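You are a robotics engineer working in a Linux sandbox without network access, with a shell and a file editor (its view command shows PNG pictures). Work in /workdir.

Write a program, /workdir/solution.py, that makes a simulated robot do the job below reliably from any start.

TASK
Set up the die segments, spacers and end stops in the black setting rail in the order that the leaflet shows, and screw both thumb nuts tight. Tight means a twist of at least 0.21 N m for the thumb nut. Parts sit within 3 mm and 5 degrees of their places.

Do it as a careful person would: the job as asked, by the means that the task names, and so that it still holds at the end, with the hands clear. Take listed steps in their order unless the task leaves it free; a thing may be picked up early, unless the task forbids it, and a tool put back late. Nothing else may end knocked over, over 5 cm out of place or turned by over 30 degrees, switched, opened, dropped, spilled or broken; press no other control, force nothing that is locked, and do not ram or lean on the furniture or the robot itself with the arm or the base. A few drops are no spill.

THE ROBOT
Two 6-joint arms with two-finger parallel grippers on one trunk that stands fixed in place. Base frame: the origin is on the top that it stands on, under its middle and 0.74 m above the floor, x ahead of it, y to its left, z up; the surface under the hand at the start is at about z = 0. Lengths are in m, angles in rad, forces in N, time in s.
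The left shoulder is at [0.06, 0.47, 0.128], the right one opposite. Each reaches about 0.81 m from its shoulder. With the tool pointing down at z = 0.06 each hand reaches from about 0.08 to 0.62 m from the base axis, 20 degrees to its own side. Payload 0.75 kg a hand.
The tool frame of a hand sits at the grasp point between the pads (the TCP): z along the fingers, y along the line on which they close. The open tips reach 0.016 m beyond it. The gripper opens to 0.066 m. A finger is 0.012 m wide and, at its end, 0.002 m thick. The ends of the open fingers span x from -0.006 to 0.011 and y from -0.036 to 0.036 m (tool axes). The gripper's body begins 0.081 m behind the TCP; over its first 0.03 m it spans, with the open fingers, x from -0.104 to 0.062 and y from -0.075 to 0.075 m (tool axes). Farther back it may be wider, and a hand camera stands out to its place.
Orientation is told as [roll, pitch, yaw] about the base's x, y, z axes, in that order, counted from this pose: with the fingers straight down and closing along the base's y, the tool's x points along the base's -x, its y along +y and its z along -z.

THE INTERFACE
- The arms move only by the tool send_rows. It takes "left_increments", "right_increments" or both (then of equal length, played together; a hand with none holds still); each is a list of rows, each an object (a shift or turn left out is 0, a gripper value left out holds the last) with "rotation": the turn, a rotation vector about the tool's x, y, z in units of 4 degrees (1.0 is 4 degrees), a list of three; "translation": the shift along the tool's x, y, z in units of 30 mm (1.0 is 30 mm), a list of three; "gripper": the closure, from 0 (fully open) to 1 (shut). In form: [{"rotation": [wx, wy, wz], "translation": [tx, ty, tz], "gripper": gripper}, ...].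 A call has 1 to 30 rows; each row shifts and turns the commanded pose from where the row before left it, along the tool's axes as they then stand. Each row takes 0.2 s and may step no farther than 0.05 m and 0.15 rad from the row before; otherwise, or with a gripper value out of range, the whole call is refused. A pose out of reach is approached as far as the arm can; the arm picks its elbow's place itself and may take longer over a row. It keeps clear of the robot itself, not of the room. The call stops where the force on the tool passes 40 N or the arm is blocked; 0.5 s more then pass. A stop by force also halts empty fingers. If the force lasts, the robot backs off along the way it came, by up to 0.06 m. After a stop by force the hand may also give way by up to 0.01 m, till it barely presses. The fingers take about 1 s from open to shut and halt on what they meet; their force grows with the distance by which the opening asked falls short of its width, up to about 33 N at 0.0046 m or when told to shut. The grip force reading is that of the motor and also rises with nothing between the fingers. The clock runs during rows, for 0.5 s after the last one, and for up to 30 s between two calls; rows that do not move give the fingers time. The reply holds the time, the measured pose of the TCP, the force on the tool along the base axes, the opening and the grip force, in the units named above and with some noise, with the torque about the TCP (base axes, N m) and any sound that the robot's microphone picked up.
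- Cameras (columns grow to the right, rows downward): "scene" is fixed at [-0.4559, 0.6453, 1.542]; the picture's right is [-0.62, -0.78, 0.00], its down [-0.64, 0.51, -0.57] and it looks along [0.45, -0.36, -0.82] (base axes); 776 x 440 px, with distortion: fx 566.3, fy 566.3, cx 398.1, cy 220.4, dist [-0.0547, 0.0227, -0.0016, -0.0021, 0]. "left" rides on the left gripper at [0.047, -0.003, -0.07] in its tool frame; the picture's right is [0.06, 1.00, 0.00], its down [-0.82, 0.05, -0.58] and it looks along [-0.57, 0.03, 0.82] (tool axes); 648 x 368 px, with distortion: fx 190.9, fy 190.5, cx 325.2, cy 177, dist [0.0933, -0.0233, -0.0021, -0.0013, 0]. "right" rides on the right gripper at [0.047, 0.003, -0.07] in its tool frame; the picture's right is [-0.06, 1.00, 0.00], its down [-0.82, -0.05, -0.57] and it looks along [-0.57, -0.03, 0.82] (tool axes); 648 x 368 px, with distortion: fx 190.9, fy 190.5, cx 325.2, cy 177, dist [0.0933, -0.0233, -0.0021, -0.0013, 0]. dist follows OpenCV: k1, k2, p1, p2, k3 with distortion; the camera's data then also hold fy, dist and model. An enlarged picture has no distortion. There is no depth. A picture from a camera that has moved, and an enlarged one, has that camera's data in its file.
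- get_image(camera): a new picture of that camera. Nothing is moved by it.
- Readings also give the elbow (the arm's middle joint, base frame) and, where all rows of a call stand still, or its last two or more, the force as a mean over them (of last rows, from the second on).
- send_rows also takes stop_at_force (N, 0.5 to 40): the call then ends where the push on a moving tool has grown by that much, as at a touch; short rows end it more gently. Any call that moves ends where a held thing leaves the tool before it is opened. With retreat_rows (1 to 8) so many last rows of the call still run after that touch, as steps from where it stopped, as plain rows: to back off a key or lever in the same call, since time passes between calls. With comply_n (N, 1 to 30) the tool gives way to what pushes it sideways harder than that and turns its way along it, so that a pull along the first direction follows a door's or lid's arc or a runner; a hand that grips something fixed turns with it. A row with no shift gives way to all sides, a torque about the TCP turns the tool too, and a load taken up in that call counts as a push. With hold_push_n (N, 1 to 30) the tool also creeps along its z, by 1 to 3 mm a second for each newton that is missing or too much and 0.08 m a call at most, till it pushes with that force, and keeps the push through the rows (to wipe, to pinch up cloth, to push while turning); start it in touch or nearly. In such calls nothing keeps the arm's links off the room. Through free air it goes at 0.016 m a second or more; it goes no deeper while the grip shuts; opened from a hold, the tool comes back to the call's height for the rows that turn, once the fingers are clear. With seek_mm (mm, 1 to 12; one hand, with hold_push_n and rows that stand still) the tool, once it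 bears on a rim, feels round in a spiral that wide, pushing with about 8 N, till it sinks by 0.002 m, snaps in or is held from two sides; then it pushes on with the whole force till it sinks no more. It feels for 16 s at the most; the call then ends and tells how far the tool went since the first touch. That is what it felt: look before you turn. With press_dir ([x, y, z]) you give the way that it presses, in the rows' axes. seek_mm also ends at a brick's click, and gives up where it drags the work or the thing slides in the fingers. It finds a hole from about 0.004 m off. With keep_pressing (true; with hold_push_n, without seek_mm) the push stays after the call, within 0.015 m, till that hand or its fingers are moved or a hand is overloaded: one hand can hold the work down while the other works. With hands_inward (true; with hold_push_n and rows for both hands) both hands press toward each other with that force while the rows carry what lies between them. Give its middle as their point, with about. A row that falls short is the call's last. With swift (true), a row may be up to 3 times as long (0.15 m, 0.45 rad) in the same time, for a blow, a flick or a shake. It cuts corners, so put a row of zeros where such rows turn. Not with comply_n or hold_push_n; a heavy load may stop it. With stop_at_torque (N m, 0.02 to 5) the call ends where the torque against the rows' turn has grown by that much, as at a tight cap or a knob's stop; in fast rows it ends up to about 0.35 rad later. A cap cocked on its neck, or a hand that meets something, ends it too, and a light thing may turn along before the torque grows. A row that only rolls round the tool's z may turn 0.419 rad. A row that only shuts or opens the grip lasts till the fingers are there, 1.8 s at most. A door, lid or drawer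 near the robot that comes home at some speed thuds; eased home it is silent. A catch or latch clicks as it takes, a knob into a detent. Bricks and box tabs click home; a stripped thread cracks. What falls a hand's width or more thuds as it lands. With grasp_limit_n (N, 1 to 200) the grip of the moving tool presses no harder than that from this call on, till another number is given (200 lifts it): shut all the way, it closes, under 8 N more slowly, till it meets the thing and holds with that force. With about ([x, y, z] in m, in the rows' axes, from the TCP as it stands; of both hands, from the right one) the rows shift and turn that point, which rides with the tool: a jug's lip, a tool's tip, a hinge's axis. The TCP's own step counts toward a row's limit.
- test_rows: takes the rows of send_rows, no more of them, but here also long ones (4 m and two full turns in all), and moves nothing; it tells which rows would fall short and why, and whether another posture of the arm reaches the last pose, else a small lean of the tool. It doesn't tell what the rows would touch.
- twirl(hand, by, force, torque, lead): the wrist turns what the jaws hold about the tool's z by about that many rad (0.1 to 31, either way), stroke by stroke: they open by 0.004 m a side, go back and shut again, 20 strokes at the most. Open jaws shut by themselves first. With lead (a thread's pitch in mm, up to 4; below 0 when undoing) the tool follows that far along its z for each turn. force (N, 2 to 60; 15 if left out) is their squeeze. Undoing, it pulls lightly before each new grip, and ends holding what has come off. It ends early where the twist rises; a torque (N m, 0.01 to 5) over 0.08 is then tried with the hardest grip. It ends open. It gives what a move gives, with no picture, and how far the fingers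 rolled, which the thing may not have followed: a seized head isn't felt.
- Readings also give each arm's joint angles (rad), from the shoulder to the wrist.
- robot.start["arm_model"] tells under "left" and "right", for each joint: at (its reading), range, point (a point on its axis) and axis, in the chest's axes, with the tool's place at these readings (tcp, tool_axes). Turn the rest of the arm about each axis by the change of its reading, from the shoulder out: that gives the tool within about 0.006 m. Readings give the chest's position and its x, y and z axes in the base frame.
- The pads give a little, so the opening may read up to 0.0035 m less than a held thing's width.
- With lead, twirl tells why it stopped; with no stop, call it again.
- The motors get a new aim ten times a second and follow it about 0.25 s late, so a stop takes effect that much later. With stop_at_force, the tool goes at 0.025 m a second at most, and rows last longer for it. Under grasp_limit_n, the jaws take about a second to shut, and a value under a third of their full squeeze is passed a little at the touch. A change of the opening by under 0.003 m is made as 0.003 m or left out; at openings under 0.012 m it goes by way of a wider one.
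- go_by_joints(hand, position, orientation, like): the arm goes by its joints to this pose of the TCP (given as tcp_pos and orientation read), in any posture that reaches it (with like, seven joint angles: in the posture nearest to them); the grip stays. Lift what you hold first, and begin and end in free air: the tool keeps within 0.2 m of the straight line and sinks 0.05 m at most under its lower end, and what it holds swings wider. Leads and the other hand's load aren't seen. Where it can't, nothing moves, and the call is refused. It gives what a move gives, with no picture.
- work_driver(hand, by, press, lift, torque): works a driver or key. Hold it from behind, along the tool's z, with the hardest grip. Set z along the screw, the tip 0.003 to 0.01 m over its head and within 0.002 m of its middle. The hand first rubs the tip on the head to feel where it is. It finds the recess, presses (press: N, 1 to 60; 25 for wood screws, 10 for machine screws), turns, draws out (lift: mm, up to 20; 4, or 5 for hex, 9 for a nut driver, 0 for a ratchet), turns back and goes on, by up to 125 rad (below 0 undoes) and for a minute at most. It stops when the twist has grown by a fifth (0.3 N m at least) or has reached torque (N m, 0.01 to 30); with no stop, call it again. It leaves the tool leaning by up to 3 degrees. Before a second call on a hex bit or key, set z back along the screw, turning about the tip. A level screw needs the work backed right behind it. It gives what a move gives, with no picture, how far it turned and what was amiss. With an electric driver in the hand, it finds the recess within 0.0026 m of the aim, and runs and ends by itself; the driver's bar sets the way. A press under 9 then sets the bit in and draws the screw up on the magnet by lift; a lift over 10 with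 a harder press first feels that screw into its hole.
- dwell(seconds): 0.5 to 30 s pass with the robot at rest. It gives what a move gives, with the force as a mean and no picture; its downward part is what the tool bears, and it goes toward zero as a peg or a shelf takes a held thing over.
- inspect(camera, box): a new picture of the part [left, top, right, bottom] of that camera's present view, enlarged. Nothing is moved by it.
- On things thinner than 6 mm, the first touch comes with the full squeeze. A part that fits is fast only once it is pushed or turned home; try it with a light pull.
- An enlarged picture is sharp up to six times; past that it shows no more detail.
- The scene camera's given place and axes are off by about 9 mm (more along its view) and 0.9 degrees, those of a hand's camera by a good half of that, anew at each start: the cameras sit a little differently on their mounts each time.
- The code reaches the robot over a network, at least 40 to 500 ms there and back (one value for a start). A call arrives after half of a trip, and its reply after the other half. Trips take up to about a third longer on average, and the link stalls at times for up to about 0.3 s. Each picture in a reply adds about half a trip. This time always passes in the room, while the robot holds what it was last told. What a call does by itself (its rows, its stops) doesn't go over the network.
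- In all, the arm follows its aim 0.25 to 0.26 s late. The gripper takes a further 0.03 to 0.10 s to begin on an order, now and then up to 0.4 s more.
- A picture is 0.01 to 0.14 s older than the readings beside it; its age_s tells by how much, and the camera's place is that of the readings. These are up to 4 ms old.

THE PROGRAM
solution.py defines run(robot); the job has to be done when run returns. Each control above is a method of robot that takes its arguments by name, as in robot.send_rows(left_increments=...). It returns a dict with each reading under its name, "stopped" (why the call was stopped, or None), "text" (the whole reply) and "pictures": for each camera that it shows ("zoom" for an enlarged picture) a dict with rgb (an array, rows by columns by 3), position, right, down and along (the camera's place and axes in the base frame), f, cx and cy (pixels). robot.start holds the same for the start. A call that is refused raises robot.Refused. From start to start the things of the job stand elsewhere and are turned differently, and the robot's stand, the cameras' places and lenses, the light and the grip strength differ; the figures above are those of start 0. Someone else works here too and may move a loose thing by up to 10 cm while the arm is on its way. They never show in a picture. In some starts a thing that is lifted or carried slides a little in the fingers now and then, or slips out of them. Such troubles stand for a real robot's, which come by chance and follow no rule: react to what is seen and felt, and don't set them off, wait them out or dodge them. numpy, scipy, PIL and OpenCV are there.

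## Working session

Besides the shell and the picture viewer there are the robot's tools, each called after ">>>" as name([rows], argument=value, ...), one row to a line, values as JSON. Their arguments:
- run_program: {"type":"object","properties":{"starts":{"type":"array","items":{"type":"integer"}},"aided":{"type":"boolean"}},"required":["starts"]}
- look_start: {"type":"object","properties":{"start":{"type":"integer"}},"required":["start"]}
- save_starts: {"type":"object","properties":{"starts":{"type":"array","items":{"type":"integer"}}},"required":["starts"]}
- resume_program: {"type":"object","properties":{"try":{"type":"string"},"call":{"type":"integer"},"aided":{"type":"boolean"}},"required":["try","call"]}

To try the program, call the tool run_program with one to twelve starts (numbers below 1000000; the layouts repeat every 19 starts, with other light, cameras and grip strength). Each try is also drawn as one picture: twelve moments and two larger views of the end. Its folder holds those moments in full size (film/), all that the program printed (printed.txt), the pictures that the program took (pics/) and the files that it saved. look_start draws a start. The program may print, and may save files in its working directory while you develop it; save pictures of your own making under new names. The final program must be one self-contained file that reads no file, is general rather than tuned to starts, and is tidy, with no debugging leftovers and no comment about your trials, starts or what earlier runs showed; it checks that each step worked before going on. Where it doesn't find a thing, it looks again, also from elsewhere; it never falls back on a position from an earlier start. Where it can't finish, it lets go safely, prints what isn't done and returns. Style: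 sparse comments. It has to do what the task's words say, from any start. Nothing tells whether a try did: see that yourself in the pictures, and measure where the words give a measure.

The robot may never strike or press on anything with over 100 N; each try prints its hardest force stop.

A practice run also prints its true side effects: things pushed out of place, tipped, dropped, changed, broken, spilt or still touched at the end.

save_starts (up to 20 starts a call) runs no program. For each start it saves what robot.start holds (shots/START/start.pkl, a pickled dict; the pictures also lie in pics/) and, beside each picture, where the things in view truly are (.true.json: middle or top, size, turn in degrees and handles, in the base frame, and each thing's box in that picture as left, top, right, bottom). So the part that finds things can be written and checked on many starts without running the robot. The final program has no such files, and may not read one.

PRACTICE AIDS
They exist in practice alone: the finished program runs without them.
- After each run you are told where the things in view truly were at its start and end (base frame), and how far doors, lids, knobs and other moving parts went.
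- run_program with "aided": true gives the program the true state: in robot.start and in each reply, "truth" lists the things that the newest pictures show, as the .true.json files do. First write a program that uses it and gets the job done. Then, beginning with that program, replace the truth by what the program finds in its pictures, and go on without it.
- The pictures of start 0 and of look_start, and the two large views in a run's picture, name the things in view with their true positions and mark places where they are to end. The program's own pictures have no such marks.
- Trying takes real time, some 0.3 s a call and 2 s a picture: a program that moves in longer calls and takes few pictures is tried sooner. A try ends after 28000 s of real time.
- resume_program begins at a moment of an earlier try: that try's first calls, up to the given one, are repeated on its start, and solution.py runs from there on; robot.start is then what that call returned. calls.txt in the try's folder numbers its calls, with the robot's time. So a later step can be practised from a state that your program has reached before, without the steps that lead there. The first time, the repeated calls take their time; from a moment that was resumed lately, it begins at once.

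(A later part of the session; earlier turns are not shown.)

```bash
cd /workdir && cat w/src/d_find.py w/src/e_arm.py
```

```text
# ---------------------------------------------------------------- finding the parts

# How much a pixel's paint speaks for a surface of some paint; None stands for any other pixel.
PLAIN_ODDS = {"dark": {"dark": 1, "table": -2, None: -0.6},
              "yellow": {"yellow": 2, "table": -1.5, None: -1},
              "orange": {"orange": 2, "table": -2, None: -1}}
LUMP_ODDS = {"table": -3, "dark": 1, "yellow": 1.5, "blue": 2.5, "green": 2.5, "orange": 1.5}


def odds_map(masks, odds):
    return np.select([masks[paint] for paint in odds if paint], [odds[paint] for paint in odds if paint],
                     odds[None]).astype(np.float32)


def backed(view, points, bodies):
    """Whether known things, or the room beyond the table, lie behind the points."""
    rays = points - view.eye
    ground = view.eye + rays * view.eye[2] / np.maximum(-rays[:, 2:], 1)
    found = ((ground[:, :2] < TABLE[0]) | (ground[:, :2] > TABLE[1])).any(1)
    for body in bodies:
        found[~found] = Body(body.shape, body.T, 1.5).hides(view.eye, ground[~found])
    return found


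def find_leaflet(views):
    xs, ys = np.arange(-600, 600, 3.0), np.arange(30, 380, 3.0)
    plan = lattice(xs, ys, [0.0])
    bare = np.zeros(len(plan), np.float32)
    for view in views:
        seen = view.sees(plan)
        bare[seen] += look_up(paints(view.rgb, view.table)["table"], view.project(plan[seen]))
    bare = np.minimum(bare, 3).reshape(len(xs), len(ys)).T
    rim = np.r_[lattice(spread(-210, 210, 10), [0]), lattice([-210, 210], spread(0, 100, 10))]
    outward = np.where(np.abs(rim[:, :1]) < 210, (0, -6), np.sign(rim) * (6, 0))
    places, best = lattice(spread(-300, 300, 4), spread(70, 260, 3)), []
    for yaw in np.arange(-20, 21) * DEG:
        outer, inner = (pick(bare, (places[:, None] + (rim + s * outward) @ turn(z=-yaw)[:2, :2] - plan[0, :2]) / 3)
                        for s in (1, -1))
        score = (outer - inner).sum(1)
        best.append((score.max(), yaw, *places[score > score.max() - 3].mean(0)))
    _, yaw, x, y = max(best)
    return Body(LEAFLET, pose((x, y, 0), turn(z=yaw)))


def find_lumps(views, known, nearest):
    """Points, with their weights, that the views show to be filled and no known body explains."""
    cells = lattice(np.arange(-594, 595, 6.0), np.arange(nearest, 330, 6.0), np.arange(9, 100, 7.5))
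    cells = cells[(cells[:, 2] < 70) | (np.abs(cells[:, 1]) < 72)]
    masks = [paints(view.rgb, view.table) for view in views]
    for bodies in ((), known):
        for body in bodies:
            cells = cells[body.distance(cells) > 4]
        score = np.zeros(len(cells))
        for view, mask in zip(views, masks):
            seen = view.sees(cells, bodies)
            points, uv = cells[seen], view.project(cells[seen])
            votes = np.full(len(points), -1.0 if bodies else 0.0)
            for paint, odds in LUMP_ODDS.items():
                shows = look_up(mask[paint], uv)
                alike = [body for body in bodies if paint in (body.shape.colour, body.shape.band)]
                votes[shows] = odds
                if bodies and paint == "dark":
                    votes[shows] /= 1 + backed(view, points[shows], bodies)
                if bodies and paint != "table":
                    votes[shows] *= ~backed(view, points[shows], alike)
            score[seen] += votes * np.minimum(350 / norm(points - view.eye), 1)
        cells, score = cells[score > 1.2], score[score > 1.2]
    return cells, score


def densest(cells, weights):
    """The middle and weight of the heaviest lump."""
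    index = np.rint((cells[:, :2] - cells[:, :2].min(0)) / 6).astype(int)
    plan = np.zeros(index.max(0) + 1)
    np.add.at(plan, tuple(index.T), weights)
    middle = cells[ndimage.gaussian_filter(plan, 1.5, mode="constant")[tuple(index.T)].argmax()]
    for _ in range(2):
        near = norm(cells[:, :2] - middle[:2]) < 25
        middle = np.average(cells[near], 0, weights[near])
    return middle, weights[near].sum()


class Patch:
    """What a view shows round a point, redrawn to scale as edge directions and paints."""

    CELL, HALF, SHIFT = 1.5, 46, 14

    def __init__(self, view, middle, known):
        self.view, self.range = view, norm(middle - view.eye)
        along = unit(middle - view.eye)
        right = unit(np.cross(view.T[:3, 1], along))
        self.middle, self.axes = middle, np.c_[right, np.cross(along, right), along]
        self.size = 2 * self.HALF + 1
        steps = (np.arange(3 * self.size) - 3 * self.HALF - 1) * self.CELL / 3
        points = (middle + lattice(steps, steps) @ self.axes.T[1::-1]).reshape(len(steps), -1, 3)
        uv, points = view.project(points), points[1::3, 1::3].reshape(-1, 3)
        blur = max(0.3 * view.f / self.range, 0.5)
        self.shown = view.sees(points).reshape(self.size, -1)
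        self.clear = view.sees(points, known).reshape(self.size, -1)
        self.backed = backed(view, points, known).reshape(self.size, -1)
        self.masks = paints(pick(cv2.GaussianBlur(view.rgb, (0, 0), blur), uv), view.table)
        tones = pick(view.tones(blur), uv)
        gx, gy = cv2.Sobel(tones, -1, 1, 0) / 8, cv2.Sobel(tones, -1, 0, 1) / 8
        energy = (gx * gx + gy * gy).mean(2) + 8
        self.edges = [self._shrink(cv2.GaussianBlur(part.mean(2) / energy, (0, 0), 1.2)) * self.shown
                      for part in (gx * gx - gy * gy, 2 * gx * gy)]

    def _shrink(self, image):
        return cv2.resize(image, (self.size, self.size), interpolation=cv2.INTER_AREA)

    def amount(self, paint):
        """The area near the middle that has this paint."""
        return (self._shrink(np.float32(self.masks[paint])) * self.clear)[16:-16, 16:-16].sum() * self.CELL ** 2

    def paint_odds(self, shape):
        plain = self._shrink(odds_map(self.masks, PLAIN_ODDS[shape.colour]))
        plain[(plain > 0) & self.backed] *= 0.4 if shape.colour == "dark" else 1
        band = self._shrink(odds_map(self.masks, {shape.band or "dark": 3, None: -1.5}))
        return plain * self.clear, band * self.clear

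    def flatten(self, offsets):
        local = offsets @ self.axes
        return local[..., :2] * self.range / (self.range + local[..., 2:]) / self.CELL

    def match(self, shape, turns, shifts):
        """Scores of the shape for each turn and each shift of its middle."""
        points, ways, skin, banded, edge_shown, area = shape.aspects
        aspect = (-self.axes[:, 2] @ turns @ ASPECTS.T).argmax(1)
        edge_uv, ahead, skin_uv = (self.flatten(p @ turns.transpose(0, 2, 1)) for p in (points, points + ways, skin))
        tx, ty = np.moveaxis(ahead - edge_uv, -1, 0)
        length = 22 * edge_shown[aspect] / (np.hypot(tx, ty) + 1e-6)
        room = self.HALF - self.SHIFT
        side = 2 * room + 1
        edge_at, skin_at = ((np.clip(np.rint(uv), -room, room).astype(int) + room) @ (1, side)
                            for uv in (edge_uv, skin_uv))
        columns = np.c_[edge_at, edge_at + side ** 2, skin_at + (2 + banded) * side ** 2]
        weights = np.c_[(ty * ty - tx * tx) * length, -2 * tx * ty * length, area[aspect]].astype(np.float32)
        used = weights != 0
        templates = sparse.csr_matrix((weights[used], columns[used], np.r_[0, used.sum(1).cumsum()]),
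                                      (len(turns), 4 * side ** 2))
        width = 2 * self.SHIFT + 1
        windows = sliding_window_view(np.float32([*self.edges, *self.paint_odds(shape)]), (width, width), (1, 2))
        moved = np.clip(np.rint(self.flatten(shifts)), -self.SHIFT, self.SHIFT).astype(int) + self.SHIFT
        return (templates @ windows.reshape(-1, width ** 2))[:, moved @ (1, width)]

    def paint_score(self, body):
        """The evidence of the paints for a body, and the most that there could be."""
        _, _, skin, banded, _, area = body.shape.aspects
        area = area[(-self.axes[:, 2] @ body.T[:3, :3] @ ASPECTS.T).argmax()]
        uv = np.clip(self.flatten(at(body.T, skin + body.shape.middle) - self.middle) + self.HALF, 0, self.size - 1)
        plain, band = (look_up(odds, uv) for odds in self.paint_odds(body.shape))
        return np.where(banded, band, plain) @ area, look_up(self.clear, uv) @ area


def rests(shape):
    """The ways in which a shape can lie on the table."""
    sides = [np.eye(3), turn(x=np.pi), turn(x=np.pi / 2 + shape.lean)]
    return sides if shape is NUT else sides + [turn(y=np.pi / 2)]


RESTING, LEANING = ("upright", "lying"), ("leaning",)


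@lru_cache(maxsize=None)
def trial_turns(shape, posture):
    yaws = np.array([turn(z=a) for a in np.arange(0, 360, 6) * DEG])
    distinct = yaws[:1 if shape is NUT else 30]
    if posture == "upright":
        return distinct
    if posture == "lying":
        return np.concatenate([(yaws if rest[2, 2] > -0.9 else distinct) @ rest for rest in rests(shape)[1:]])
    return np.concatenate([rot(unit(np.cross(EZ, up)) * np.arccos(up[2])) @ distinct[::2] for up in sphere(320)])


def plausible(body, others):
    """Whether the body neither floats nor lies inside something. An arm's base is only roughly known."""
    points = at(body.T, [*body.shape.cloud, body.shape.middle])
    near = [other for other in others if other.distance(body.middle[None]) < body.shape.radius]
    gap = min([points[:, 2].min()] + [other.distance(points).min() for other in near if other.shape is not PEDESTAL])
    return -3.5 < gap < (35 if any(other.shape is PEDESTAL for other in near) else 3.5)


def likely_bodies(patches, shapes, posture):
    """The best few distinct guesses at what the patches show."""
    middle, shifts = patches[0].middle, lattice(*[np.arange(-20, 21, 2.0)] * 3)
    shifts = shifts[norm(shifts) < 21]
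    guesses = []
    for shape in shapes:
        every = trial_turns(shape, posture)
        for turns in np.array_split(every, len(every) // 1000 + 1):
            score = sum(patch.match(shape, turns, shifts) for patch in patches)
            depth = (turns[:, 2] @ (np.concatenate(shape.corners) - shape.middle).T).min(1)
            score[depth[:, None] + middle[2] + shifts[:, 2] < -3] = -1e6
            for i in np.argsort(-score.max(1))[:6]:
                T = pose(middle + shifts[score[i].argmax()], turns[i]) @ pose(-shape.middle)
                guesses.append((score[i].max(), Body(shape, T)))
    guesses.sort(key=lambda guess: -guess[0])
    chosen = []
    for score, guess in guesses:
        rivals = [body for body in chosen if body.shape is guess.shape]
        if score > 0.6 * guesses[0][0] and len(rivals) < 3 and all(
                np.abs(rival.distance(at(guess.T, guess.shape.cloud))).max() > 5 for rival in rivals):
            chosen.append(guess)
    return chosen[:5 if posture == "upright" else 10]


def identify(middle, views, known, shapes, postures):
    """The part that best explains what the views show near a point, or None."""
    ball = middle + 25 * sphere(40) * (1, 1, 0.6) + 5 * EZ
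    worth = [(view.sees(ball, known).mean() - 0.45) * view.f / norm(middle - view.eye) for view in views]
    views = [views[i] for i in np.argsort(worth)[::-1][:5] if worth[i] > max(0.04, 0.15 * max(worth))]
    if len(views) < 2:
        return None
    patches = [Patch(view, middle, known) for view in views]
    shapes = [shape for shape in shapes if sum(patch.amount(shape.band or shape.colour) for patch in patches) > 30]
    best, fits = None, []
    for posture in postures:
        slack = [4] * 3 + [0.15 if posture == "leaning" else 0.05] * 3
        for guess in likely_bodies(patches, shapes, posture):
            fit = Fit(guess.shape, guess.T, views, known, slack, (4, 2.5, 1.5, 0.8))
            evidence, area = np.sum([patch.paint_score(fit) for patch in patches], 0)
            fit.paint = evidence / (area + 1)  #D
            fit.merit = evidence + area * (3 * (fit.support - 0.35) - 1.5 * (not plausible(fit, known)))
            fits.append(fit)
        best = max(fits, key=lambda fit: fit.merit, default=None)
        if best and best.merit > 0 and best.support > 0.58:
            break
    if best: best.fits = fits  #D
    log_identify(middle, views, best, postures[0])  #D
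    return Body(best.shape, best.T) if best and best.merit > 0 and best.support > 0.42 else None
# ---------------------------------------------------------------- the arms

UPPER_ARM, FOREARM, HAND = np.array([59.55, 0, 300]), 300.0, 199.7
DOWN = np.diag([-1.0, 1, -1])
JOINT_LOW = np.array([-2.0, -1.5, 0.52, -1.5, 0.3, -2.85])
JOINT_HIGH = np.array([2.0, 1.18, 2.9, 1.5, 2.12, 2.85])
FULL_OPENING = 66.0
UPPER_LINK = Shape("upper arm").box((-30, 30), (-45, 45), (0, 300)).box((-30, 90), (-45, 45), (260, 335))
LOWER_LINK = Shape("forearm").box((-30, 30), (-40, 40), (0, 320))
PALM = Shape("palm").box((-40, 40), (-78, 78), (-125, -60)).box((-108, 35), (-35, 35), (-220, -100))


def chain(q):
    """Frames of the upper arm, forearm and flange, from the shoulder."""
    upper = pose(R=rot(q[0] * EZ) @ rot(q[1] * EY))
    lower = upper @ pose(UPPER_ARM, rot(q[2] * EY))
    wrist = lower @ pose(FOREARM * EZ, rot(q[3] * EZ) @ rot(q[4] * EY) @ rot(q[5] * EZ))
    return upper, lower, wrist @ pose(HAND * EZ)


def unchain(T):
    """Joint angles for flange poses; out of reach, the elbow comes out straight."""
    wrist = T[..., :3, 3] - HAND * T[..., :3, 2]
    upper, span = norm(UPPER_ARM), norm(wrist)
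    heading, lean = np.arctan2(wrist[..., 1], wrist[..., 0]), np.arccos(wrist[..., 2] / span)
    back, ahead = np.arccos(np.clip([(upper ** 2 + span ** 2 - FOREARM ** 2) / (2 * upper * span),
                                     (FOREARM ** 2 + span ** 2 - upper ** 2) / (2 * FOREARM * span)], -1, 1))
    shoulder = lean - back - np.arctan2(UPPER_ARM[0], UPPER_ARM[2])
    M = Rotation.from_euler("ZY", np.stack([heading, lean + ahead], -1)).inv().as_matrix() @ T[..., :3, :3]
    return np.stack([heading, shoulder, lean + ahead - shoulder, np.arctan2(M[..., 1, 2], M[..., 0, 2]),
                     np.arccos(np.clip(M[..., 2, 2], -1, 1)), np.arctan2(M[..., 2, 1], -M[..., 2, 0])], -1)


def arc(start, goal, pace=40.0, detour=(0, 0, 0)):
    """Joint angles on a way round the arm's base that does not wind up the wrist."""
    ends = []
    for q in (start, goal):
        T = pose(R=rot(-q[0] * EZ)) @ chain(q)[2]
        ends.append(np.r_[T[:3, 3], T[:3, 2], q[0], q[5]])

    def between(share):
        state = ends[0] + share * (ends[1] - ends[0])
        z = unit(state[3:6])
        x = unit(np.cross(EY, z))
        place = state[:3] + np.multiply(detour, 1 - (2 * share - 1) ** 4)
        q = unchain(pose(R=rot(state[6] * EZ)) @ pose(place, np.c_[x, np.cross(z, x), z]))
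        return np.r_[q[:5], state[7]]

    knots = [chain(between(share))[2] for share in np.linspace(0, 1, 21)]
    steps = np.array([apart(b, a) for a, b in zip(knots, knots[1:])])
    rows = np.r_[0, np.maximum(norm(steps[:, :3]) / pace, norm(steps[:, 3:]) / 0.125).cumsum() + 1e-6]
    speeds = np.r_[0.4, np.ones(int(rows[-1])), 0.5, 0.15]
    shares = np.interp(speeds.cumsum() / speeds.sum(), rows / rows[-1], np.linspace(0, 1, 21))
    return [between(share) for share in shares]


class Calibration:
    """Where an arm truly is: base pose, joint offsets, wrist sag, camera mount and fingers."""

    SLACK = np.r_[[40] * 3, 0.007, 0.007, 0.1, 0.01, 0.007, 0.007, 0.05, 0.05, 0.02,
                  [6] * 3, [0.01] * 3, 0.002, 0.002, [0.5] * 3]

    def __init__(self, base, mount):
        self.base0, self.mount0 = base, mount
        self.camera_in_tool = mount
        self.sightings = []
        self._adopt(np.zeros(len(self.SLACK)))

    def _adopt(self, x):
        self.x = x
        self.base = nudge(self.base0, x[:6], self.base0[:3, 3])
        self.mount = nudge(self.mount0, x[12:18], self.mount0[:3, 3])

    def rebase(self, base):
        self.base0 = base
        self._adopt(self.x)

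    def _bend(self, q):
        slope = q[1] + q[2]
        roll = np.sin(slope) * np.sin(q[3]) * np.sin(q[4])
        pitch = np.sin(slope) * np.cos(q[3]) * np.cos(q[4]) + np.cos(slope) * np.sin(q[4])
        return self.x[6:12] + (0, 0, 0, self.x[18] * roll, self.x[19] * pitch, 0)

    def _stretch(self, upper, lower):
        return pose(self.x[20] * upper[:3, 2] + self.x[21] * lower[:3, 2] + self.x[22] * upper[:3, 1])

    def flange(self, q):
        upper, lower, flange = chain(q + self._bend(q))
        return self.base @ self._stretch(upper, lower) @ flange

    def camera(self, q):
        return self.flange(q) @ self.mount

    def tool(self, q):
        return self.camera(q) @ inv(self.camera_in_tool)

    def joints(self, tool):
        flange = inv(self.base) @ tool @ self.camera_in_tool @ inv(self.mount)
        q = unchain(inv(self._stretch(*chain(unchain(flange))[:2])) @ flange)
        return q - self._bend(q - self.x[6:12])

    def add(self, view, fit):
        floor = np.diag([0.25 ** 2] * 3 + [0.001 ** 2] * 3)
        covariance = np.linalg.inv(fit.information + 1e-6 * np.eye(6)) + floor
        self.sightings.append((view.q, inv(fit.T) @ view.T, np.linalg.cholesky(np.linalg.inv(covariance)).T))

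    def solve(self):
        qs, seen, weights = map(np.array, zip(*self.sightings))

        def misses(scaled):
            self._adopt(scaled * self.SLACK)
            cameras = np.array([self.camera(q) for q in qs])
            turns = rotvec(cameras[:, :3, :3] @ seen[:, :3, :3].transpose(0, 2, 1))
            errors = (weights @ np.c_[cameras[:, :3, 3] - seen[:, :3, 3], turns][..., None])[..., 0]
            return np.r_[(errors / (1 + (errors ** 2).sum(1, keepdims=True) / 25) ** 0.25).ravel(), scaled]

        best = least_squares(misses, self.x / self.SLACK, method="lm", ftol=1e-4).x
        return norm(misses(best)[:-len(best)].reshape(-1, 6))


class Friction:
    """Learns by how much each joint's command has to lead it, either way."""

    def __init__(self):
        self.trim = np.zeros((6, 2))
        self.doubt = np.tile(np.diag([0.004 ** 2, 0.003 ** 2]), (6, 1, 1))

    def lead(self, q, way):
        load = max(5.1 * np.sin(q[1] + 0.2) + 3.5 * np.sin(q[1] + q[2]), 0)
        middle = np.array([0, 0.002 - 0.0018 * load, 0, 0, 0, 0]) + self.trim[:, 0]
        half = np.array([0.0025, 0.006 + 0.0018 * load, 0.01, 0.004, 0.004, 0.003]) + self.trim[:, 1]
        return middle + way * np.maximum(half, 0.001)

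    def forget(self, middle, half=0.0):
        self.doubt = self.doubt + np.diag([middle ** 2, half ** 2])

    def learn(self, way, shortfall):
        for j in np.flatnonzero(np.abs(way) > 0.9):
            row = np.array([1, way[j]])
            gain = self.doubt[j] @ row / (row @ self.doubt[j] @ row + 0.0025 ** 2)
            self.trim[j] = np.clip(self.trim[j] + gain * shortfall[j], (-0.035, -0.012), (0.035, 0.015))
            self.doubt[j] -= np.outer(gain, row @ self.doubt[j])


class Arm:
    def __init__(self, robot, side):
        self.robot, self.side = robot, side
        self.sign = 1 if side == "left" else -1
        start = robot.start
        self.shoulder = pose(1000 * np.add(start["chest position"], start["arm_model"][side]["point"][1]))
        self.other = self.park = self.held = None
        self.friction = Friction()
        self.note(start)
        self.command = self.read
        view = View(start["pictures"][side])
        self.lens = start["pictures"][side]
        self.table = view.warm_colour(lattice(spread(100, 450, 10), spread(-500, 500, 10), [0]))
        self.cal = Calibration(self.shoulder, inv(self.read) @ view.read)

    def note(self, reply):
        side = self.side
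        if side + "_tcp_pos" in reply:
            self.read = pose(1000 * np.array(reply[side + "_tcp_pos"]), turn(*reply[side + "_orientation"]) @ DOWN)
            self.q = unchain(inv(self.shoulder) @ self.read)
            self.opening = 1000 * reply[side + "_gripper_width"]
            self.force = np.array(reply[side + "_wrist_force"])  #D
            self.twist = -self.read[:3, 2] @ reply[side + "_moment"]

    def call(self, control, **arguments):
        reply = getattr(self.robot, control)(**arguments)
        self.note(reply)
        self.other.note(reply)
        log_call(self, control, arguments, reply)  #D
        return reply

    @property
    def tool(self):
        return self.cal.tool(self.q)

    @property
    def base(self):
        return self.cal.base[:3, 3]

    def strain(self, tools):
        """How awkward the tool poses are for the arm; infinite where it would be at a limit."""
        cal = self.cal
        q = unchain(inv(cal.base) @ tools @ cal.camera_in_tool @ inv(cal.mount)) - cal.x[6:12]
        cost = 2.5 * np.maximum(1 - q[..., 2], 0) + 2 * np.maximum(0.6 - q[..., 4], 0) + 0.4 * np.abs(q[..., 3])
        return np.where(((q > JOINT_LOW) & (q < JOINT_HIGH)).all(-1), cost + 0.02 * q[..., 5] ** 2, np.inf)

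    def eased(self, tool):
        """The tool pose, leaning outward as far as the arm needs to reach it."""
        axis = unit(np.cross(tool[:3, 3] - self.base, EZ))
        while self.cal.joints(tool)[2] < 0.65:
            tool = nudge(tool, np.r_[np.cross(axis, EZ), 0.02 * axis * (tool[2, 2] < -0.5)], tool[:3, 3])
        return tool

    def bodies(self):
        upper, lower, _ = chain(self.q)
        return [Body(UPPER_LINK, self.cal.base @ upper), Body(LOWER_LINK, self.cal.base @ lower),
                Body(PALM, self.tool), Body(make_fingers(round(self.opening)), self.tool, 3)]

    def send(self, rows, **options):
        """Plays rows; tells whether the torque stopped them. After a stop they count from the measured pose."""
        for i in range(0, len(rows), 30):
            reply = self.call("send_rows", **{self.side + "_increments": rows[i:i + 30]}, **options)
            stopped = reply["stopped"] or ("out of reach" if "out of reach" in reply["text"] else None)
            if stopped:
                self.command = self.read
                self.friction.trim[:, 0] = 0
                self.friction.forget(0.006)
                if "stop_at_torque" in options and "torque" in stopped:
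                    return True
                raise Failed(f"the {self.side} arm: {stopped}")
        return False

    def play(self, commands, rest=0, opening=None, **options):
        """Sends the arm through these joint angles."""
        rows = []
        for q in commands:
            goal = self.shoulder @ chain(q)[2]
            step = apart(goal, self.command)
            count = int(max(norm(step[:3]) / 48, norm(step[3:]) / 0.145)) + 1
            for _ in range(count):
                shift, spin = step.reshape(2, 3) / count @ self.command[:3, :3]
                rows.append({"translation": (shift / 30).tolist(), "rotation": (spin / (4 * DEG)).tolist()})
                self.command = nudge(self.command, step / count, self.command[:3, 3])
            self.command = goal
        if opening is not None:
            rows = rows or [{}]
            rows[0]["gripper"] = float(np.clip(1 - opening / FULL_OPENING, 0, 1))
        self.send(rows + [{"translation": [0, 0, 0]}] * rest, **options)

    def open(self, opening=FULL_OPENING):
        self.play([], opening=opening)

    def shut(self, force=200):
        self.play([], 1, opening=0, grasp_limit_n=force)

    def roll(self, angle, pace=0.4, **options):
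        count = int(abs(angle) / pace) + 1
        self.command = self.command @ pose(R=turn(z=angle))
        return self.send([{"rotation": [0, 0, float(angle / count / (4 * DEG))]}] * count, **options)

    def follow(self, path, rest=0, free=True, **options):
        """Moves along joint goals, leading each joint by its friction."""
        commands, last = [], self.q
        for q in path:
            way = np.clip((q - last) / 0.0015, -1, 1)
            commands.append(q + self.friction.lead(q, way))
            last = q
        travelled = min(np.abs(last - self.q).max(), 1)
        self.friction.forget(0.0007 + 0.003 * travelled, 0.0005 + 0.002 * travelled)
        self.play(commands, rest, **options)
        if free:
            self.friction.learn(way, last - self.q)

    def swing(self, goal, detour=(0, 0, 0)):
        if self.held:
            self.follow(arc(self.q, goal, 28, detour), 1)
        else:
            self.follow(arc(self.q, goal, 40, detour), 1, opening=FULL_OPENING)

    def glide(self, *tools, pace=12.0, free=True):
        """Moves the tool in straight lines."""
        path = []
        for start, end in zip((self.tool, *tools), tools):
            step = apart(end, start)
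            count = int(max(norm(step[:3]) / pace, norm(step[3:]) / 0.08)) + 1
            path += [self.cal.joints(nudge(start, step * (i + 1) / count, start[:3, 3])) for i in range(count)]
        self.follow(path, int(len(path) > 1), free)

    def settle(self, tool, point, across, height, tries=8, free=True):
        """Corrects until a point that rides with the tool is where the pose puts it; gives the miss."""
        for attempt in range(tries + 1):
            now = self.tool
            miss = at(tool, point) - at(now, point)
            log('    settle', miss, rotvec(tool @ inv(now)) / DEG, (self.cal.joints(tool) - self.q) * 1000, self.force)  #D
            near = max(norm(miss[:2]) / across, abs(miss[2]) / height) < 1 + 0.1 * attempt
            if attempt == tries or near and norm(rotvec(tool @ inv(now))) < 1.2 * DEG:
                return miss
            self.glide(tool, free=free)

    def photo(self, target=None, radius=50.0):
        """A picture of the hand's camera, enlarged round the target if there is one."""
        if target is None:
            view = View(self.call("get_image", camera=self.side)["pictures"][self.side])
            self.table = view.table_colour(self.table)
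        else:
            lens = self.lens
            local = at(inv(self.cal.camera(self.q)), target + radius * sphere(30))
            flat = np.clip(local[:, :2] / np.maximum(local[:, 2:], 10), (-1.5, -1), (1.5, 1))
            flat *= 1 + np.polyval([lens["dist"][1], lens["dist"][0], 0], (flat ** 2).sum(1))[:, None]
            uv, size = flat * lens["f"] + (lens["cx"], lens["cy"]), np.array(lens["rgb"].shape[1::-1])
            low = np.clip(uv.min(0), 0, size - 40)
            box = [int(v) for v in (*low, *np.clip(uv.max(0), low + 40, size))]
            view = View(self.call("inspect", camera=self.side, box=box)["pictures"]["zoom"])
        view.q = unchain(inv(self.shoulder) @ view.read @ inv(self.cal.mount0))
        view.table = self.table
        self.register(view)
        log_view(self, view)  #D
        return view

    def register(self, view):
        view.T = self.cal.camera(view.q)
        view.screens = [Body(make_fingers(round(self.opening)), self.cal.tool(view.q), 1.0),
                        Body(UPPER_LINK, self.cal.base @ chain(view.q)[0]), *self.other.bodies()]

    def find_fingers(self, views):
        """Measures where the camera sits relative to the open fingers."""
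        fingers = make_fingers(FULL_OPENING)
        for view in views:
            view.T, view.screens = self.cal.mount0, []
        shifts = np.array([pose(p) for p in lattice(*[spread(-16, 16, 1.6)] * 2, spread(-15, 15, 3))])
        guesses = best_poses(Body(fingers, pose(4 * EX)), shifts, views, 3.0, 3)
        fit = max((Fit(fingers, T, views, (), [10] * 3 + [0.01] * 3, (3, 1.5, 0.7, 0.4)) for T in guesses),
                  key=lambda fit: fit.support)
        self.cal.camera_in_tool = inv(fit.T) @ self.cal.mount0
        return fit.support
```

```bash
cd /workdir && cat w/src/g_cal.py w/src/h_plan.py w/src/i_bench.py
```

```text
# ---------------------------------------------------------------- calibration

# Hand poses of the left arm, in the robot's axes: x from the rail, y, z, and roll, pitch, yaw in degrees.
SURVEY = [(-60, 70, 190, -10, -25, -10), (-10, 110, 180, -15, 10, -100), (-150, 90, 180, 0, 15, -70),
          (-130, 230, 150, 10, -20, 15), (20, 230, 190, 0, -15, 40), (-110, 330, 200, -15, 10, 50),
          (-20, 300, 140, 10, 20, -110), (50, 380, 200, 15, 10, -150), (40, 520, 180, -10, -15, -95),
          (-80, 500, 220, 0, 0, -25)]
PARK = (-40, 590, 230, 0, 0, -10)


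def station(arm, rail_x, x, y, z, roll, pitch, yaw):
    """Joint angles for a pose given for the left arm in the robot's axes, mirrored for the right."""
    s = arm.sign
    T = pose((max(rail_x + x, 170), s * y, z), turn(s * roll * DEG, pitch * DEG, s * yaw * DEG) @ DOWN)
    while (q := unchain(inv(arm.shoulder) @ T))[2] < 0.6:
        T = pose(10 * unit(arm.shoulder[:3, 3] - T[:3, 3]) * (1, 1, 0)) @ T
    return q


def finger_photo(arm):
    return arm.photo(at(arm.tool, (0, 0, 12)), 30)


def find_rail(arm):
    """Puts the arm's base roughly into the rail's frame; gives the views that it took of the fingers."""
    finger_views = []
    for x, y in ((280, 190), (220, 240), (340, 240), (260, 320)):
        arm.swing(station(arm, 0, x, y, 285, 0, 0, 0))
        finger_views.append(finger_photo(arm))
        arm.find_fingers(finger_views)
        view = arm.photo()
        view.screens = view.screens[:1]
        fit = max((fit_fixture(view, T, 0.04) for T in fixture_guesses(view)), key=lambda fit: fit.support)
        if fit.support > 0.4 and fit.count > 300:
            heading = np.arctan2(fit.T[1, 0], fit.T[0, 0])
            level = turn(z=heading)
            rail = pose((view.eye - level @ at(inv(fit.T), view.eye)) * (1, 1, 0), level)
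            arm.cal.rebase(inv(rail) @ arm.shoulder)
            arm.register(view)
            view.screens = view.screens[:1]
            arm.cal.add(view, fit_fixture(view, inv(rail) @ fit.T, 0.012))
            arm.cal.solve()
            return view, finger_views
    raise Failed("the setting rail was not found")


def calibrate(arm):
    """Looks over the arm's half of the table, refining its calibration; gives the views."""
    view, finger_views = find_rail(arm)
    views = [view]
    for number, place in enumerate(SURVEY):
        arm.swing(station(arm, (arm.shoulder @ inv(arm.cal.base))[0, 3], *place))
        views.append(arm.photo())
        views[-1].screens = views[-1].screens[:2]
        fit = fit_fixture(views[-1], np.eye(4), 0.06 if len(arm.cal.sightings) < 4 else 0.024)
        if fit.support > 0.35 and fit.count > 150:
            arm.cal.add(views[-1], fit)
            arm.cal.solve()
        if number in (2, 5):
            finger_views.append(finger_photo(arm))
    if arm.find_fingers(finger_views) < 0.4 or (arm.cal.solve() < 8).sum() < 6:
        raise Failed(f"the {arm.side} arm could not be calibrated")
    arm.park = station(arm, (arm.shoulder @ inv(arm.cal.base))[0, 3], *PARK)
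    arm.swing(arm.park)
    return views




# ---------------------------------------------------------------- grips and regrips

PAD_DEPTH, NUT_OFFSET, CARRY_HEIGHT, FAR, REGRIP_COST = 8.0, 2.0, 112.0, 30.0, 2.5


@lru_cache(maxsize=None)
def hand_cloud(opening):
    """Points round the hand, with more margin the farther they lie from the fingertips."""
    levels = ((16, -5, 5, 0, 2), (8, -8, 7, 1, 5), (0, -11, 8, 2, 8), (-12, -16, 11, 3, 14),
              (-25, -20, 13, 4, 21), (-40, -27, 20, 6, 34), (-58, -33, 23, 8, 36))
    points = [lattice(spread(x0, x1, 14), s * (opening / 2 + spread(y0, y1, 14)), [z])
              for z, x0, x1, y0, y1 in levels for s in (1, -1)]
    points += [lattice(spread(-42, 42, 28), spread(-80, 80, 27), [-76]), lattice([-42, 42], [-80, 80], [-125]),
               lattice([40, 68], [-25, 0, 25], [-58, -100]), lattice([-110, -75], [-40, 0, 40], [-100, -160]),
               circle(48, -185, 8), circle(48, -245, 8)]
    return np.concatenate(points)


def placed(poses, points):
    return points @ poses[..., :3, :3].swapaxes(-1, -2) + poses[..., None, :3, 3]


def clearances(points, bodies, far=FAR):
    """Each point's distance from the bodies, if less than far."""
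    flat = points.reshape(-1, 3)
    gaps, low, high = np.full(len(flat), far), flat.min(0), flat.max(0)
    for body in bodies:
        box = at(body.T, lattice(*body.shape.bounds.T))
        if (box.min(0) - far < high).all() and (box.max(0) + far > low).all():
            near = ((flat > box.min(0) - far) & (flat < box.max(0) + far)).all(1)
            gaps[near] = np.minimum(gaps[near], body.distance(flat[near]))
    return gaps.reshape(points.shape[:-1])


def way_out(tools):
    """The direction between the fingers that is nearest to straight up."""
    return unit(EZ - tools[..., :3, 1] * tools[..., 2:3, 1])


def backed_off(tools, distance):
    moved = tools.copy()
    moved[..., :3, 3] += np.asarray(distance)[..., None] * way_out(tools)
    return moved


def grip_width(shape, grip):
    axis = np.abs(grip[:3, 1]).argmax()
    if axis == 1 and shape.band:
        return 2.0 * DIE_SIZES[shape.band][0]
    return float(np.round(np.ptp(shape.bounds[:, axis])))


@lru_cache(maxsize=None)
def grips_for(shape):
    """Tool poses in a part's frame: closing across its sides or ends, or from its top to its foot."""
    height, rise, aside = {NUT: (12, 2, 0), SPACER: (27, 4, 5), STOP: (30, 10, 4)}.get(shape, (31, 15, 4))
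    pads = []
    for yaw, tilt in lattice(np.arange(0, 360, 30 if shape is NUT else 90), np.arange(0, 360, 10)) * DEG:
        pad = pose((aside * np.sin(tilt), 0, height + rise * np.cos(tilt)), turn(y=tilt) @ DOWN)
        pads.append(pose(R=turn(z=yaw)) @ pad @ pose(NUT_OFFSET * (shape is NUT) * EX))
    for flip, yaw in lattice([-90, 90], np.arange(0, 360, 15)) * DEG if shape is not STOP else ():
        pads.append(pose(shape.middle, turn(x=flip, z=yaw)))
    return np.array(pads) @ pose(-PAD_DEPTH * EZ)


def tool_costs(arm, tools, widths, obstacles, lift=32.0):
    """The cost of each tool pose, with the fingers round something of the given width."""
    lean = np.arccos(np.clip(-tools[..., 2, 2], -1, 1))
    cost = np.where((lean < 62 * DEG) & (np.abs(tools[..., 2, 1]) < 0.8), 0.6 * lean + lean ** 2, np.inf)
    for distance in (0, lift):
        alive = np.isfinite(cost)
        if alive.any():
            cost[alive] += arm.strain(backed_off(tools[alive], distance)) / 2
    for width in np.unique(widths):
        alive = np.isfinite(cost) & (widths == width)
        if alive.any():
            points = placed(tools[alive], hand_cloud(width + 8))
            points = np.concatenate([points, points[:, :24] + 16 * way_out(tools[alive])[:, None]], 1)
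            gap = np.minimum(clearances(points, obstacles), points[..., 2]).min(1)
            cost[alive] += np.where(gap > 0.5, 4 / np.clip(gap, 0.5, 12), np.inf)
    return cost


def grip_costs(arm, shape, places, grips, obstacles, lift=32.0):
    """The cost of each grip on a part at each place; grips from top to foot are a last resort."""
    widths = np.array([grip_width(shape, grip) for grip in grips])
    return tool_costs(arm, places[:, None] @ grips, widths, obstacles, lift) + 5 * np.abs(grips[:, 2, 1]).round()


def drags(arms, part, obstacles):
    """Arms, tool poses and ways for dragging a part by its top, the best first."""
    skin = at(part.T, part.shape.skin[0])
    top = skin[np.argmax(skin[:, 2] - 0.5 * norm(skin[:, :2] - part.middle[:2]))]
    turns = lattice([-20, 0, 20], [-20, 0, 20], np.arange(0, 360, 30)) * DEG
    tools = np.array([pose(top, turn(*angles) @ DOWN) for angles in turns]) @ pose(-16 * EZ)
    options = []
    for way, arm in itertools.product(np.array(circle(35, 0, 12)), arms):
        room = np.mean([clearances(skin + share * way, obstacles).mean() for share in (0.3, 0.6, 1)])
        costs = sum(tool_costs(arm, pose(share * way) @ tools, 0, obstacles) for share in (0, 0.5, 1)) - room
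        options += [(cost, arm, tool, way) for cost, tool in zip(costs, tools) if np.isfinite(cost)]
    return [option[1:] for option in sorted(options, key=lambda option: option[0])]


def free_spots(arms, obstacles):
    """Some roomy spots on the table, most of them where both arms reach."""
    between = (arms[0].base + arms[1].base) / 2 * (1, 1, 0)
    spots = lattice(np.arange(-420, 421, 12.0), np.arange(between[1] + 50, 130, 12.0), [0])
    room = clearances(spots + 5 * EZ, obstacles, 75.0)
    chosen = []
    for anchor in ((0, 120), (0, 170), (60, 130), (-60, 130), (170, 150), (-170, 150), (280, 150), (-280, 150)):
        worth = np.where(room > 38, room - 0.25 * norm(spots - between - (*anchor, 0)), -np.inf)
        if np.isfinite(worth.max()):
            chosen.append(spots[worth.argmax()])
            room[norm(spots - chosen[-1]) < 40] = 0
    return chosen


def resting_places(shape, spot):
    places = []
    for rest, yaw in itertools.product(rests(shape), np.arange(0, 360, 20) * DEG):
        if rest[2, 2] > -0.9 and not (shape is NUT and rest[2, 2] > 0.9 and yaw):
            T = pose(spot, turn(z=yaw) @ rest) @ pose(-shape.middle)
            places.append(pose(-at(T, np.concatenate(shape.corners))[:, 2].min() * EZ) @ T)
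    return np.array(places)


class Route:
    """Plans how a part gets home: with one grip, or by way of spots on the table."""

    def __init__(self, arms, shape, home, obstacles):
        self.arms, self.shape, self.obstacles = arms, shape, obstacles
        self.grips = grips_for(shape)
        self.homes = np.array([home @ pose(R=turn(z=yaw * DEG)) for yaw in range(0, 360, 30 if shape is NUT else 180)])

    def costs(self, arm, places, grips):
        return grip_costs(arm, self.shape, places, grips, self.obstacles)

    def home_costs(self, arm, grips):
        lean = np.arccos(np.clip(-grips[:, 2, 2], -1, 1))
        fitting = lean < 9 * DEG if self.shape is NUT else np.abs(grips[:, 1, 1]) > 0.9
        cost = grip_costs(arm, self.shape, self.homes, grips, self.obstacles, 32 if self.shape is NUT else 85)
        return np.where(fitting, cost + 2 * lean ** 2, np.inf)

    @cached_property
    def stages(self):
        """Places on the table, spot by spot, and the cost of getting home from each."""
        spots = [resting_places(self.shape, spot) for spot in free_spots(self.arms, self.obstacles)]
        if not spots:
            raise Failed("there is no room on the table")
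        costs = np.hstack([np.vstack([self.costs(arm, places, self.grips) for places in spots]) for arm in self.arms])
        onward = np.concatenate([self.home_costs(arm, self.grips).min(0) for arm in self.arms])
        for _ in range(3):
            remaining = REGRIP_COST + (costs + onward).min(1)
            onward = np.minimum(onward, (costs + remaining[:, None]).min(0))
        return spots, remaining, onward.reshape(2, -1)

    def pickings(self, T):
        """Arms and grips for the part at T, the best first."""
        here = np.array([self.costs(arm, T[None], self.grips)[0] for arm in self.arms])
        direct = here + [self.home_costs(arm, self.grips).min(0) for arm in self.arms]
        yield from self._ranked(direct, REGRIP_COST + 3)
        yield from self._ranked(here + self.stages[2], np.inf)

    def _ranked(self, costs, limit):
        for side, index in zip(*np.unravel_index(np.argsort(costs, None), costs.shape)):
            if costs[side, index] < limit:
                DEV['pick'] = (self.arms[side].side, 'cost', costs[side, index], 'grip z', self.grips[index][:3, 2], 'y', self.grips[index][:3, 1])  #D
                yield self.arms[side], self.grips[index]

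    def destination(self, arm):
        """Where the part in the arm's hand is best taken, and whether that is home."""
        grip = inv(arm.held.T)[None]
        direct = self.home_costs(arm, grip)[:, 0]
        if direct.min() > REGRIP_COST + 2:
            spots, remaining, _ = self.stages
            staged = np.concatenate([self.costs(arm, places, grip)[:, 0] for places in spots]) + np.minimum(remaining, 99)
            log('  destination', direct.min(), staged.min())  #D
            if staged.min() < direct.min():
                return np.concatenate(spots)[staged.argmin()], False
        if not np.isfinite(direct.min()):
            raise Failed(f"the {self.shape.name} cannot be put anywhere")
        return self.homes[direct.argmin()], True


# ---------------------------------------------------------------- keeping track of the table

def above(arm, tool):
    """A pose over the given one in which the hand and its load clear everything on the table."""
    points = hand_cloud(FULL_OPENING)
    if arm.held:
        points = np.r_[points, at(arm.held.T, arm.held.shape.cloud)]
    for _ in range(2):
        tool = arm.eased(pose(max(CARRY_HEIGHT - at(tool, points)[:, 2].min(), 0) * EZ) @ tool)
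    return tool


class Bench:
    """What stands where, and the arms' ways round it."""

    def __init__(self, robot):
        self.arms = left, right = Arm(robot, "left"), Arm(robot, "right")
        left.other, right.other = right, left
        self.fixed, self.parts, self.strangers = [RAIL, *RACKS], [], []
        self.wanted = Counter()

    def explore(self):
        left, right = self.arms
        right.swing(station(right, 340, *PARK))
        seen = {arm: calibrate(arm) for arm in self.arms}
        for arm, views in seen.items():
            for view in views:
                arm.register(view)
        views = seen[left] + seen[right]
        self.leaflet = find_leaflet(views)
        self.fixed += [self.leaflet, Body(POST, pose((left.cal.base @ inv(left.shoulder))[:3, 3] * (1, 1, 0)))]
        self.fixed += [Body(PEDESTAL, pose(arm.base * (1, 1, 0))) for arm in self.arms]
        return views

    def known(self, but=None):
        return [body for body in self.fixed + self.parts if body is not but]

    def obstacles(self, but=None):
        return (self.known(but) + [Body(KEEP_OUT, pose(arm.base * (1, 1, 0))) for arm in self.arms]
                + [Body(STRANGER, pose(middle * (1, 1, 0))) for middle, mass in self.strangers if mass > 200])

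    def missing(self):
        return list(self.wanted - Counter(part.shape for part in self.parts))

    def rise(self, arm):
        tool = arm.tool
        top = above(arm, tool)
        height = top[2, 3] - tool[2, 3]
        if height > 8:
            arm.glide(backed_off(tool, min(height, 30)), top, pace=20)

    def park(self, arm):
        if np.abs(arm.q - arm.park).max() > 0.1:
            self.travel(arm, arm.cal.tool(arm.park), alone=False)

    def travel(self, arm, tool, alone=True):
        if alone:
            self.park(arm.other)
        self.rise(arm)
        goal, obstacles = arm.cal.joints(tool), self.obstacles() + arm.other.bodies()
        points = hand_cloud(FULL_OPENING)
        if arm.held:
            points = np.r_[points, at(arm.held.T, arm.held.shape.cloud)]

        def worth(detour):
            path = arc(arm.q, goal, 30, detour)
            gaps = clearances(placed(np.array([arm.cal.tool(q) for q in path]), points), obstacles).min(1)
            return -(np.maximum(18 - gaps, 0) ** 2).sum() - 0.1 * norm(detour) - 1e4 * (min(q[2] for q in path) < 0.4)

        detours = ((0, 0, 0), (-50, 0, 20), (-110, 0, 50), (-170, 0, 110), (70, 0, 30))
        arm.swing(goal, max(detours, key=worth))

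    def viewpoints(self, arm, point):
        """Costs, tool poses and directions from which the arm can look at a point."""
        camera = arm.cal.camera_in_tool[:3, 3]
        ray = unit((8, 0, 16) - camera)
        tools, directions = [], []
        for heading, slope, yaw in lattice(np.arange(0, 360, 30), [48, 68], np.arange(0, 360, 30)) * DEG:
            direction, R = turn(y=-slope, z=heading)[:, 0], turn(z=yaw) @ DOWN
            R = rot(unit(np.cross(direction, R @ ray)) * np.arccos(-direction @ R @ ray)) @ R
            tools.append(pose(point + 235 * direction - R @ camera, R))
            directions.append(direction)
        tools = np.array(tools)
        points = placed(tools, hand_cloud(FULL_OPENING))
        safe = (clearances(points, self.obstacles() + arm.other.bodies()) > 22).all(1) & (points[..., 2] > 105).all(1)
        cost = np.where(safe, arm.strain(tools) + np.arccos(np.clip(-tools[:, 2, 2], -1, 1)), np.inf)
        for body in self.fixed[3:]:
            cost[body.hides(point + 10 * EZ, point + 235 * np.array(directions))] += 3
        return cost, tools, np.array(directions)

    def look_round(self, point, count=3):
        """Wide and enlarged views of a point from several sides."""
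        options = {arm: self.viewpoints(arm, point) for arm in self.arms}
        arm = max(self.arms, key=lambda arm: (options[arm][0] < 2.5).sum())
        cost, tools, directions = options[arm]
        views = []
        while len(views) < 2 * count and np.isfinite(cost.min()):
            best = (cost + 0.2 * norm(rotvec(tools @ inv(arm.tool)))).argmin()
            self.travel(arm, tools[best])
            views += [arm.photo(), arm.photo(point, 55)]
            likeness = directions @ directions[best]
            cost = np.where(likeness > np.cos(22 * DEG), np.inf, cost + 4 * np.maximum(likeness - 0.6, 0))
        return views

    def survey(self):
        views = []
        for arm in self.arms:
            self.park(arm.other)
            self.park(arm)
            for place in SURVEY[::-1]:
                self.travel(arm, arm.cal.tool(station(arm, (arm.shoulder @ inv(arm.cal.base))[0, 3], *place)))
                views.append(arm.photo())
        return views

    def vanished(self, views):
        """Forgets the parts in whose place the views show bare table, and gives them."""
        tables = [(view, paints(view.rgb, view.table)["table"]) for view in views if view.valid is not None]
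        gone = []
        for part in self.parts:
            core = part.middle + 0.5 * (at(part.T, part.shape.cloud[::4]) - part.middle)
            shares = [look_up(table, view.project(core[view.sees(core)])).sum() / len(core)
                      for view, table in tables if norm(part.middle - view.eye) < 450]
            if max(shares, default=0) > 0.6:
                gone.append(part)
                log('  vanished', part.shape.name, part.middle, shares)  #D
        self.parts = [part for part in self.parts if part not in gone]
        return gone

    def admit(self, part):
        alike = [other for other in self.parts if other.shape is part.shape]
        if len(alike) >= max(self.wanted[part.shape], 1):
            self.parts.remove(min(alike, key=lambda other: norm(other.middle - part.middle)))
        self.parts.append(part)

    def take_stock(self, views):
        """Identifies what the views show beyond the known things; notes the rest as strangers."""
        self.vanished(views)
        wide = [view for view in views if view.valid is not None]
        for least in (150, 30):
            cells, weights = find_lumps(wide, self.known(), self.arms[0].base[1] - 40)
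            self.strangers = []
            while len(cells) and (lump := densest(cells, weights))[1] > least:
                part = identify(lump[0], views, self.known(), PARTS, RESTING) if self.missing() or lump[1] > 150 else None
                left = norm(cells[:, :2] - lump[0][:2]) > (8 if part else 25)
                if part:
                    self.admit(part)
                    left &= part.distance(cells) > 12
                else:
                    self.strangers.append(lump)
                cells, weights = cells[left], weights[left]
        log('  stock', len(self.parts), 'missing', [shape.name for shape in self.missing()], 'strangers', self.strangers)  #D

    def search(self, views):
        """Takes stock, and looks more closely at strangers while a part is missing."""
        examined = []
        self.take_stock(views)
        while self.missing() and len(examined) < 5:
            fresh = [middle for middle, _ in self.strangers if all(norm(middle - old) > 15 for old in examined)]
            if not fresh:
                break
            examined.append(fresh[0])
            views = views + self.look_round(fresh[0])
            self.take_stock(views)
            for middle, _ in self.strangers:
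                if self.missing() and norm(middle - fresh[0]) < 45:
                    part = identify(middle, views, self.known(), self.missing(), LEANING)
                    if part:
                        self.admit(part)
                        self.take_stock(views)
                        break
```

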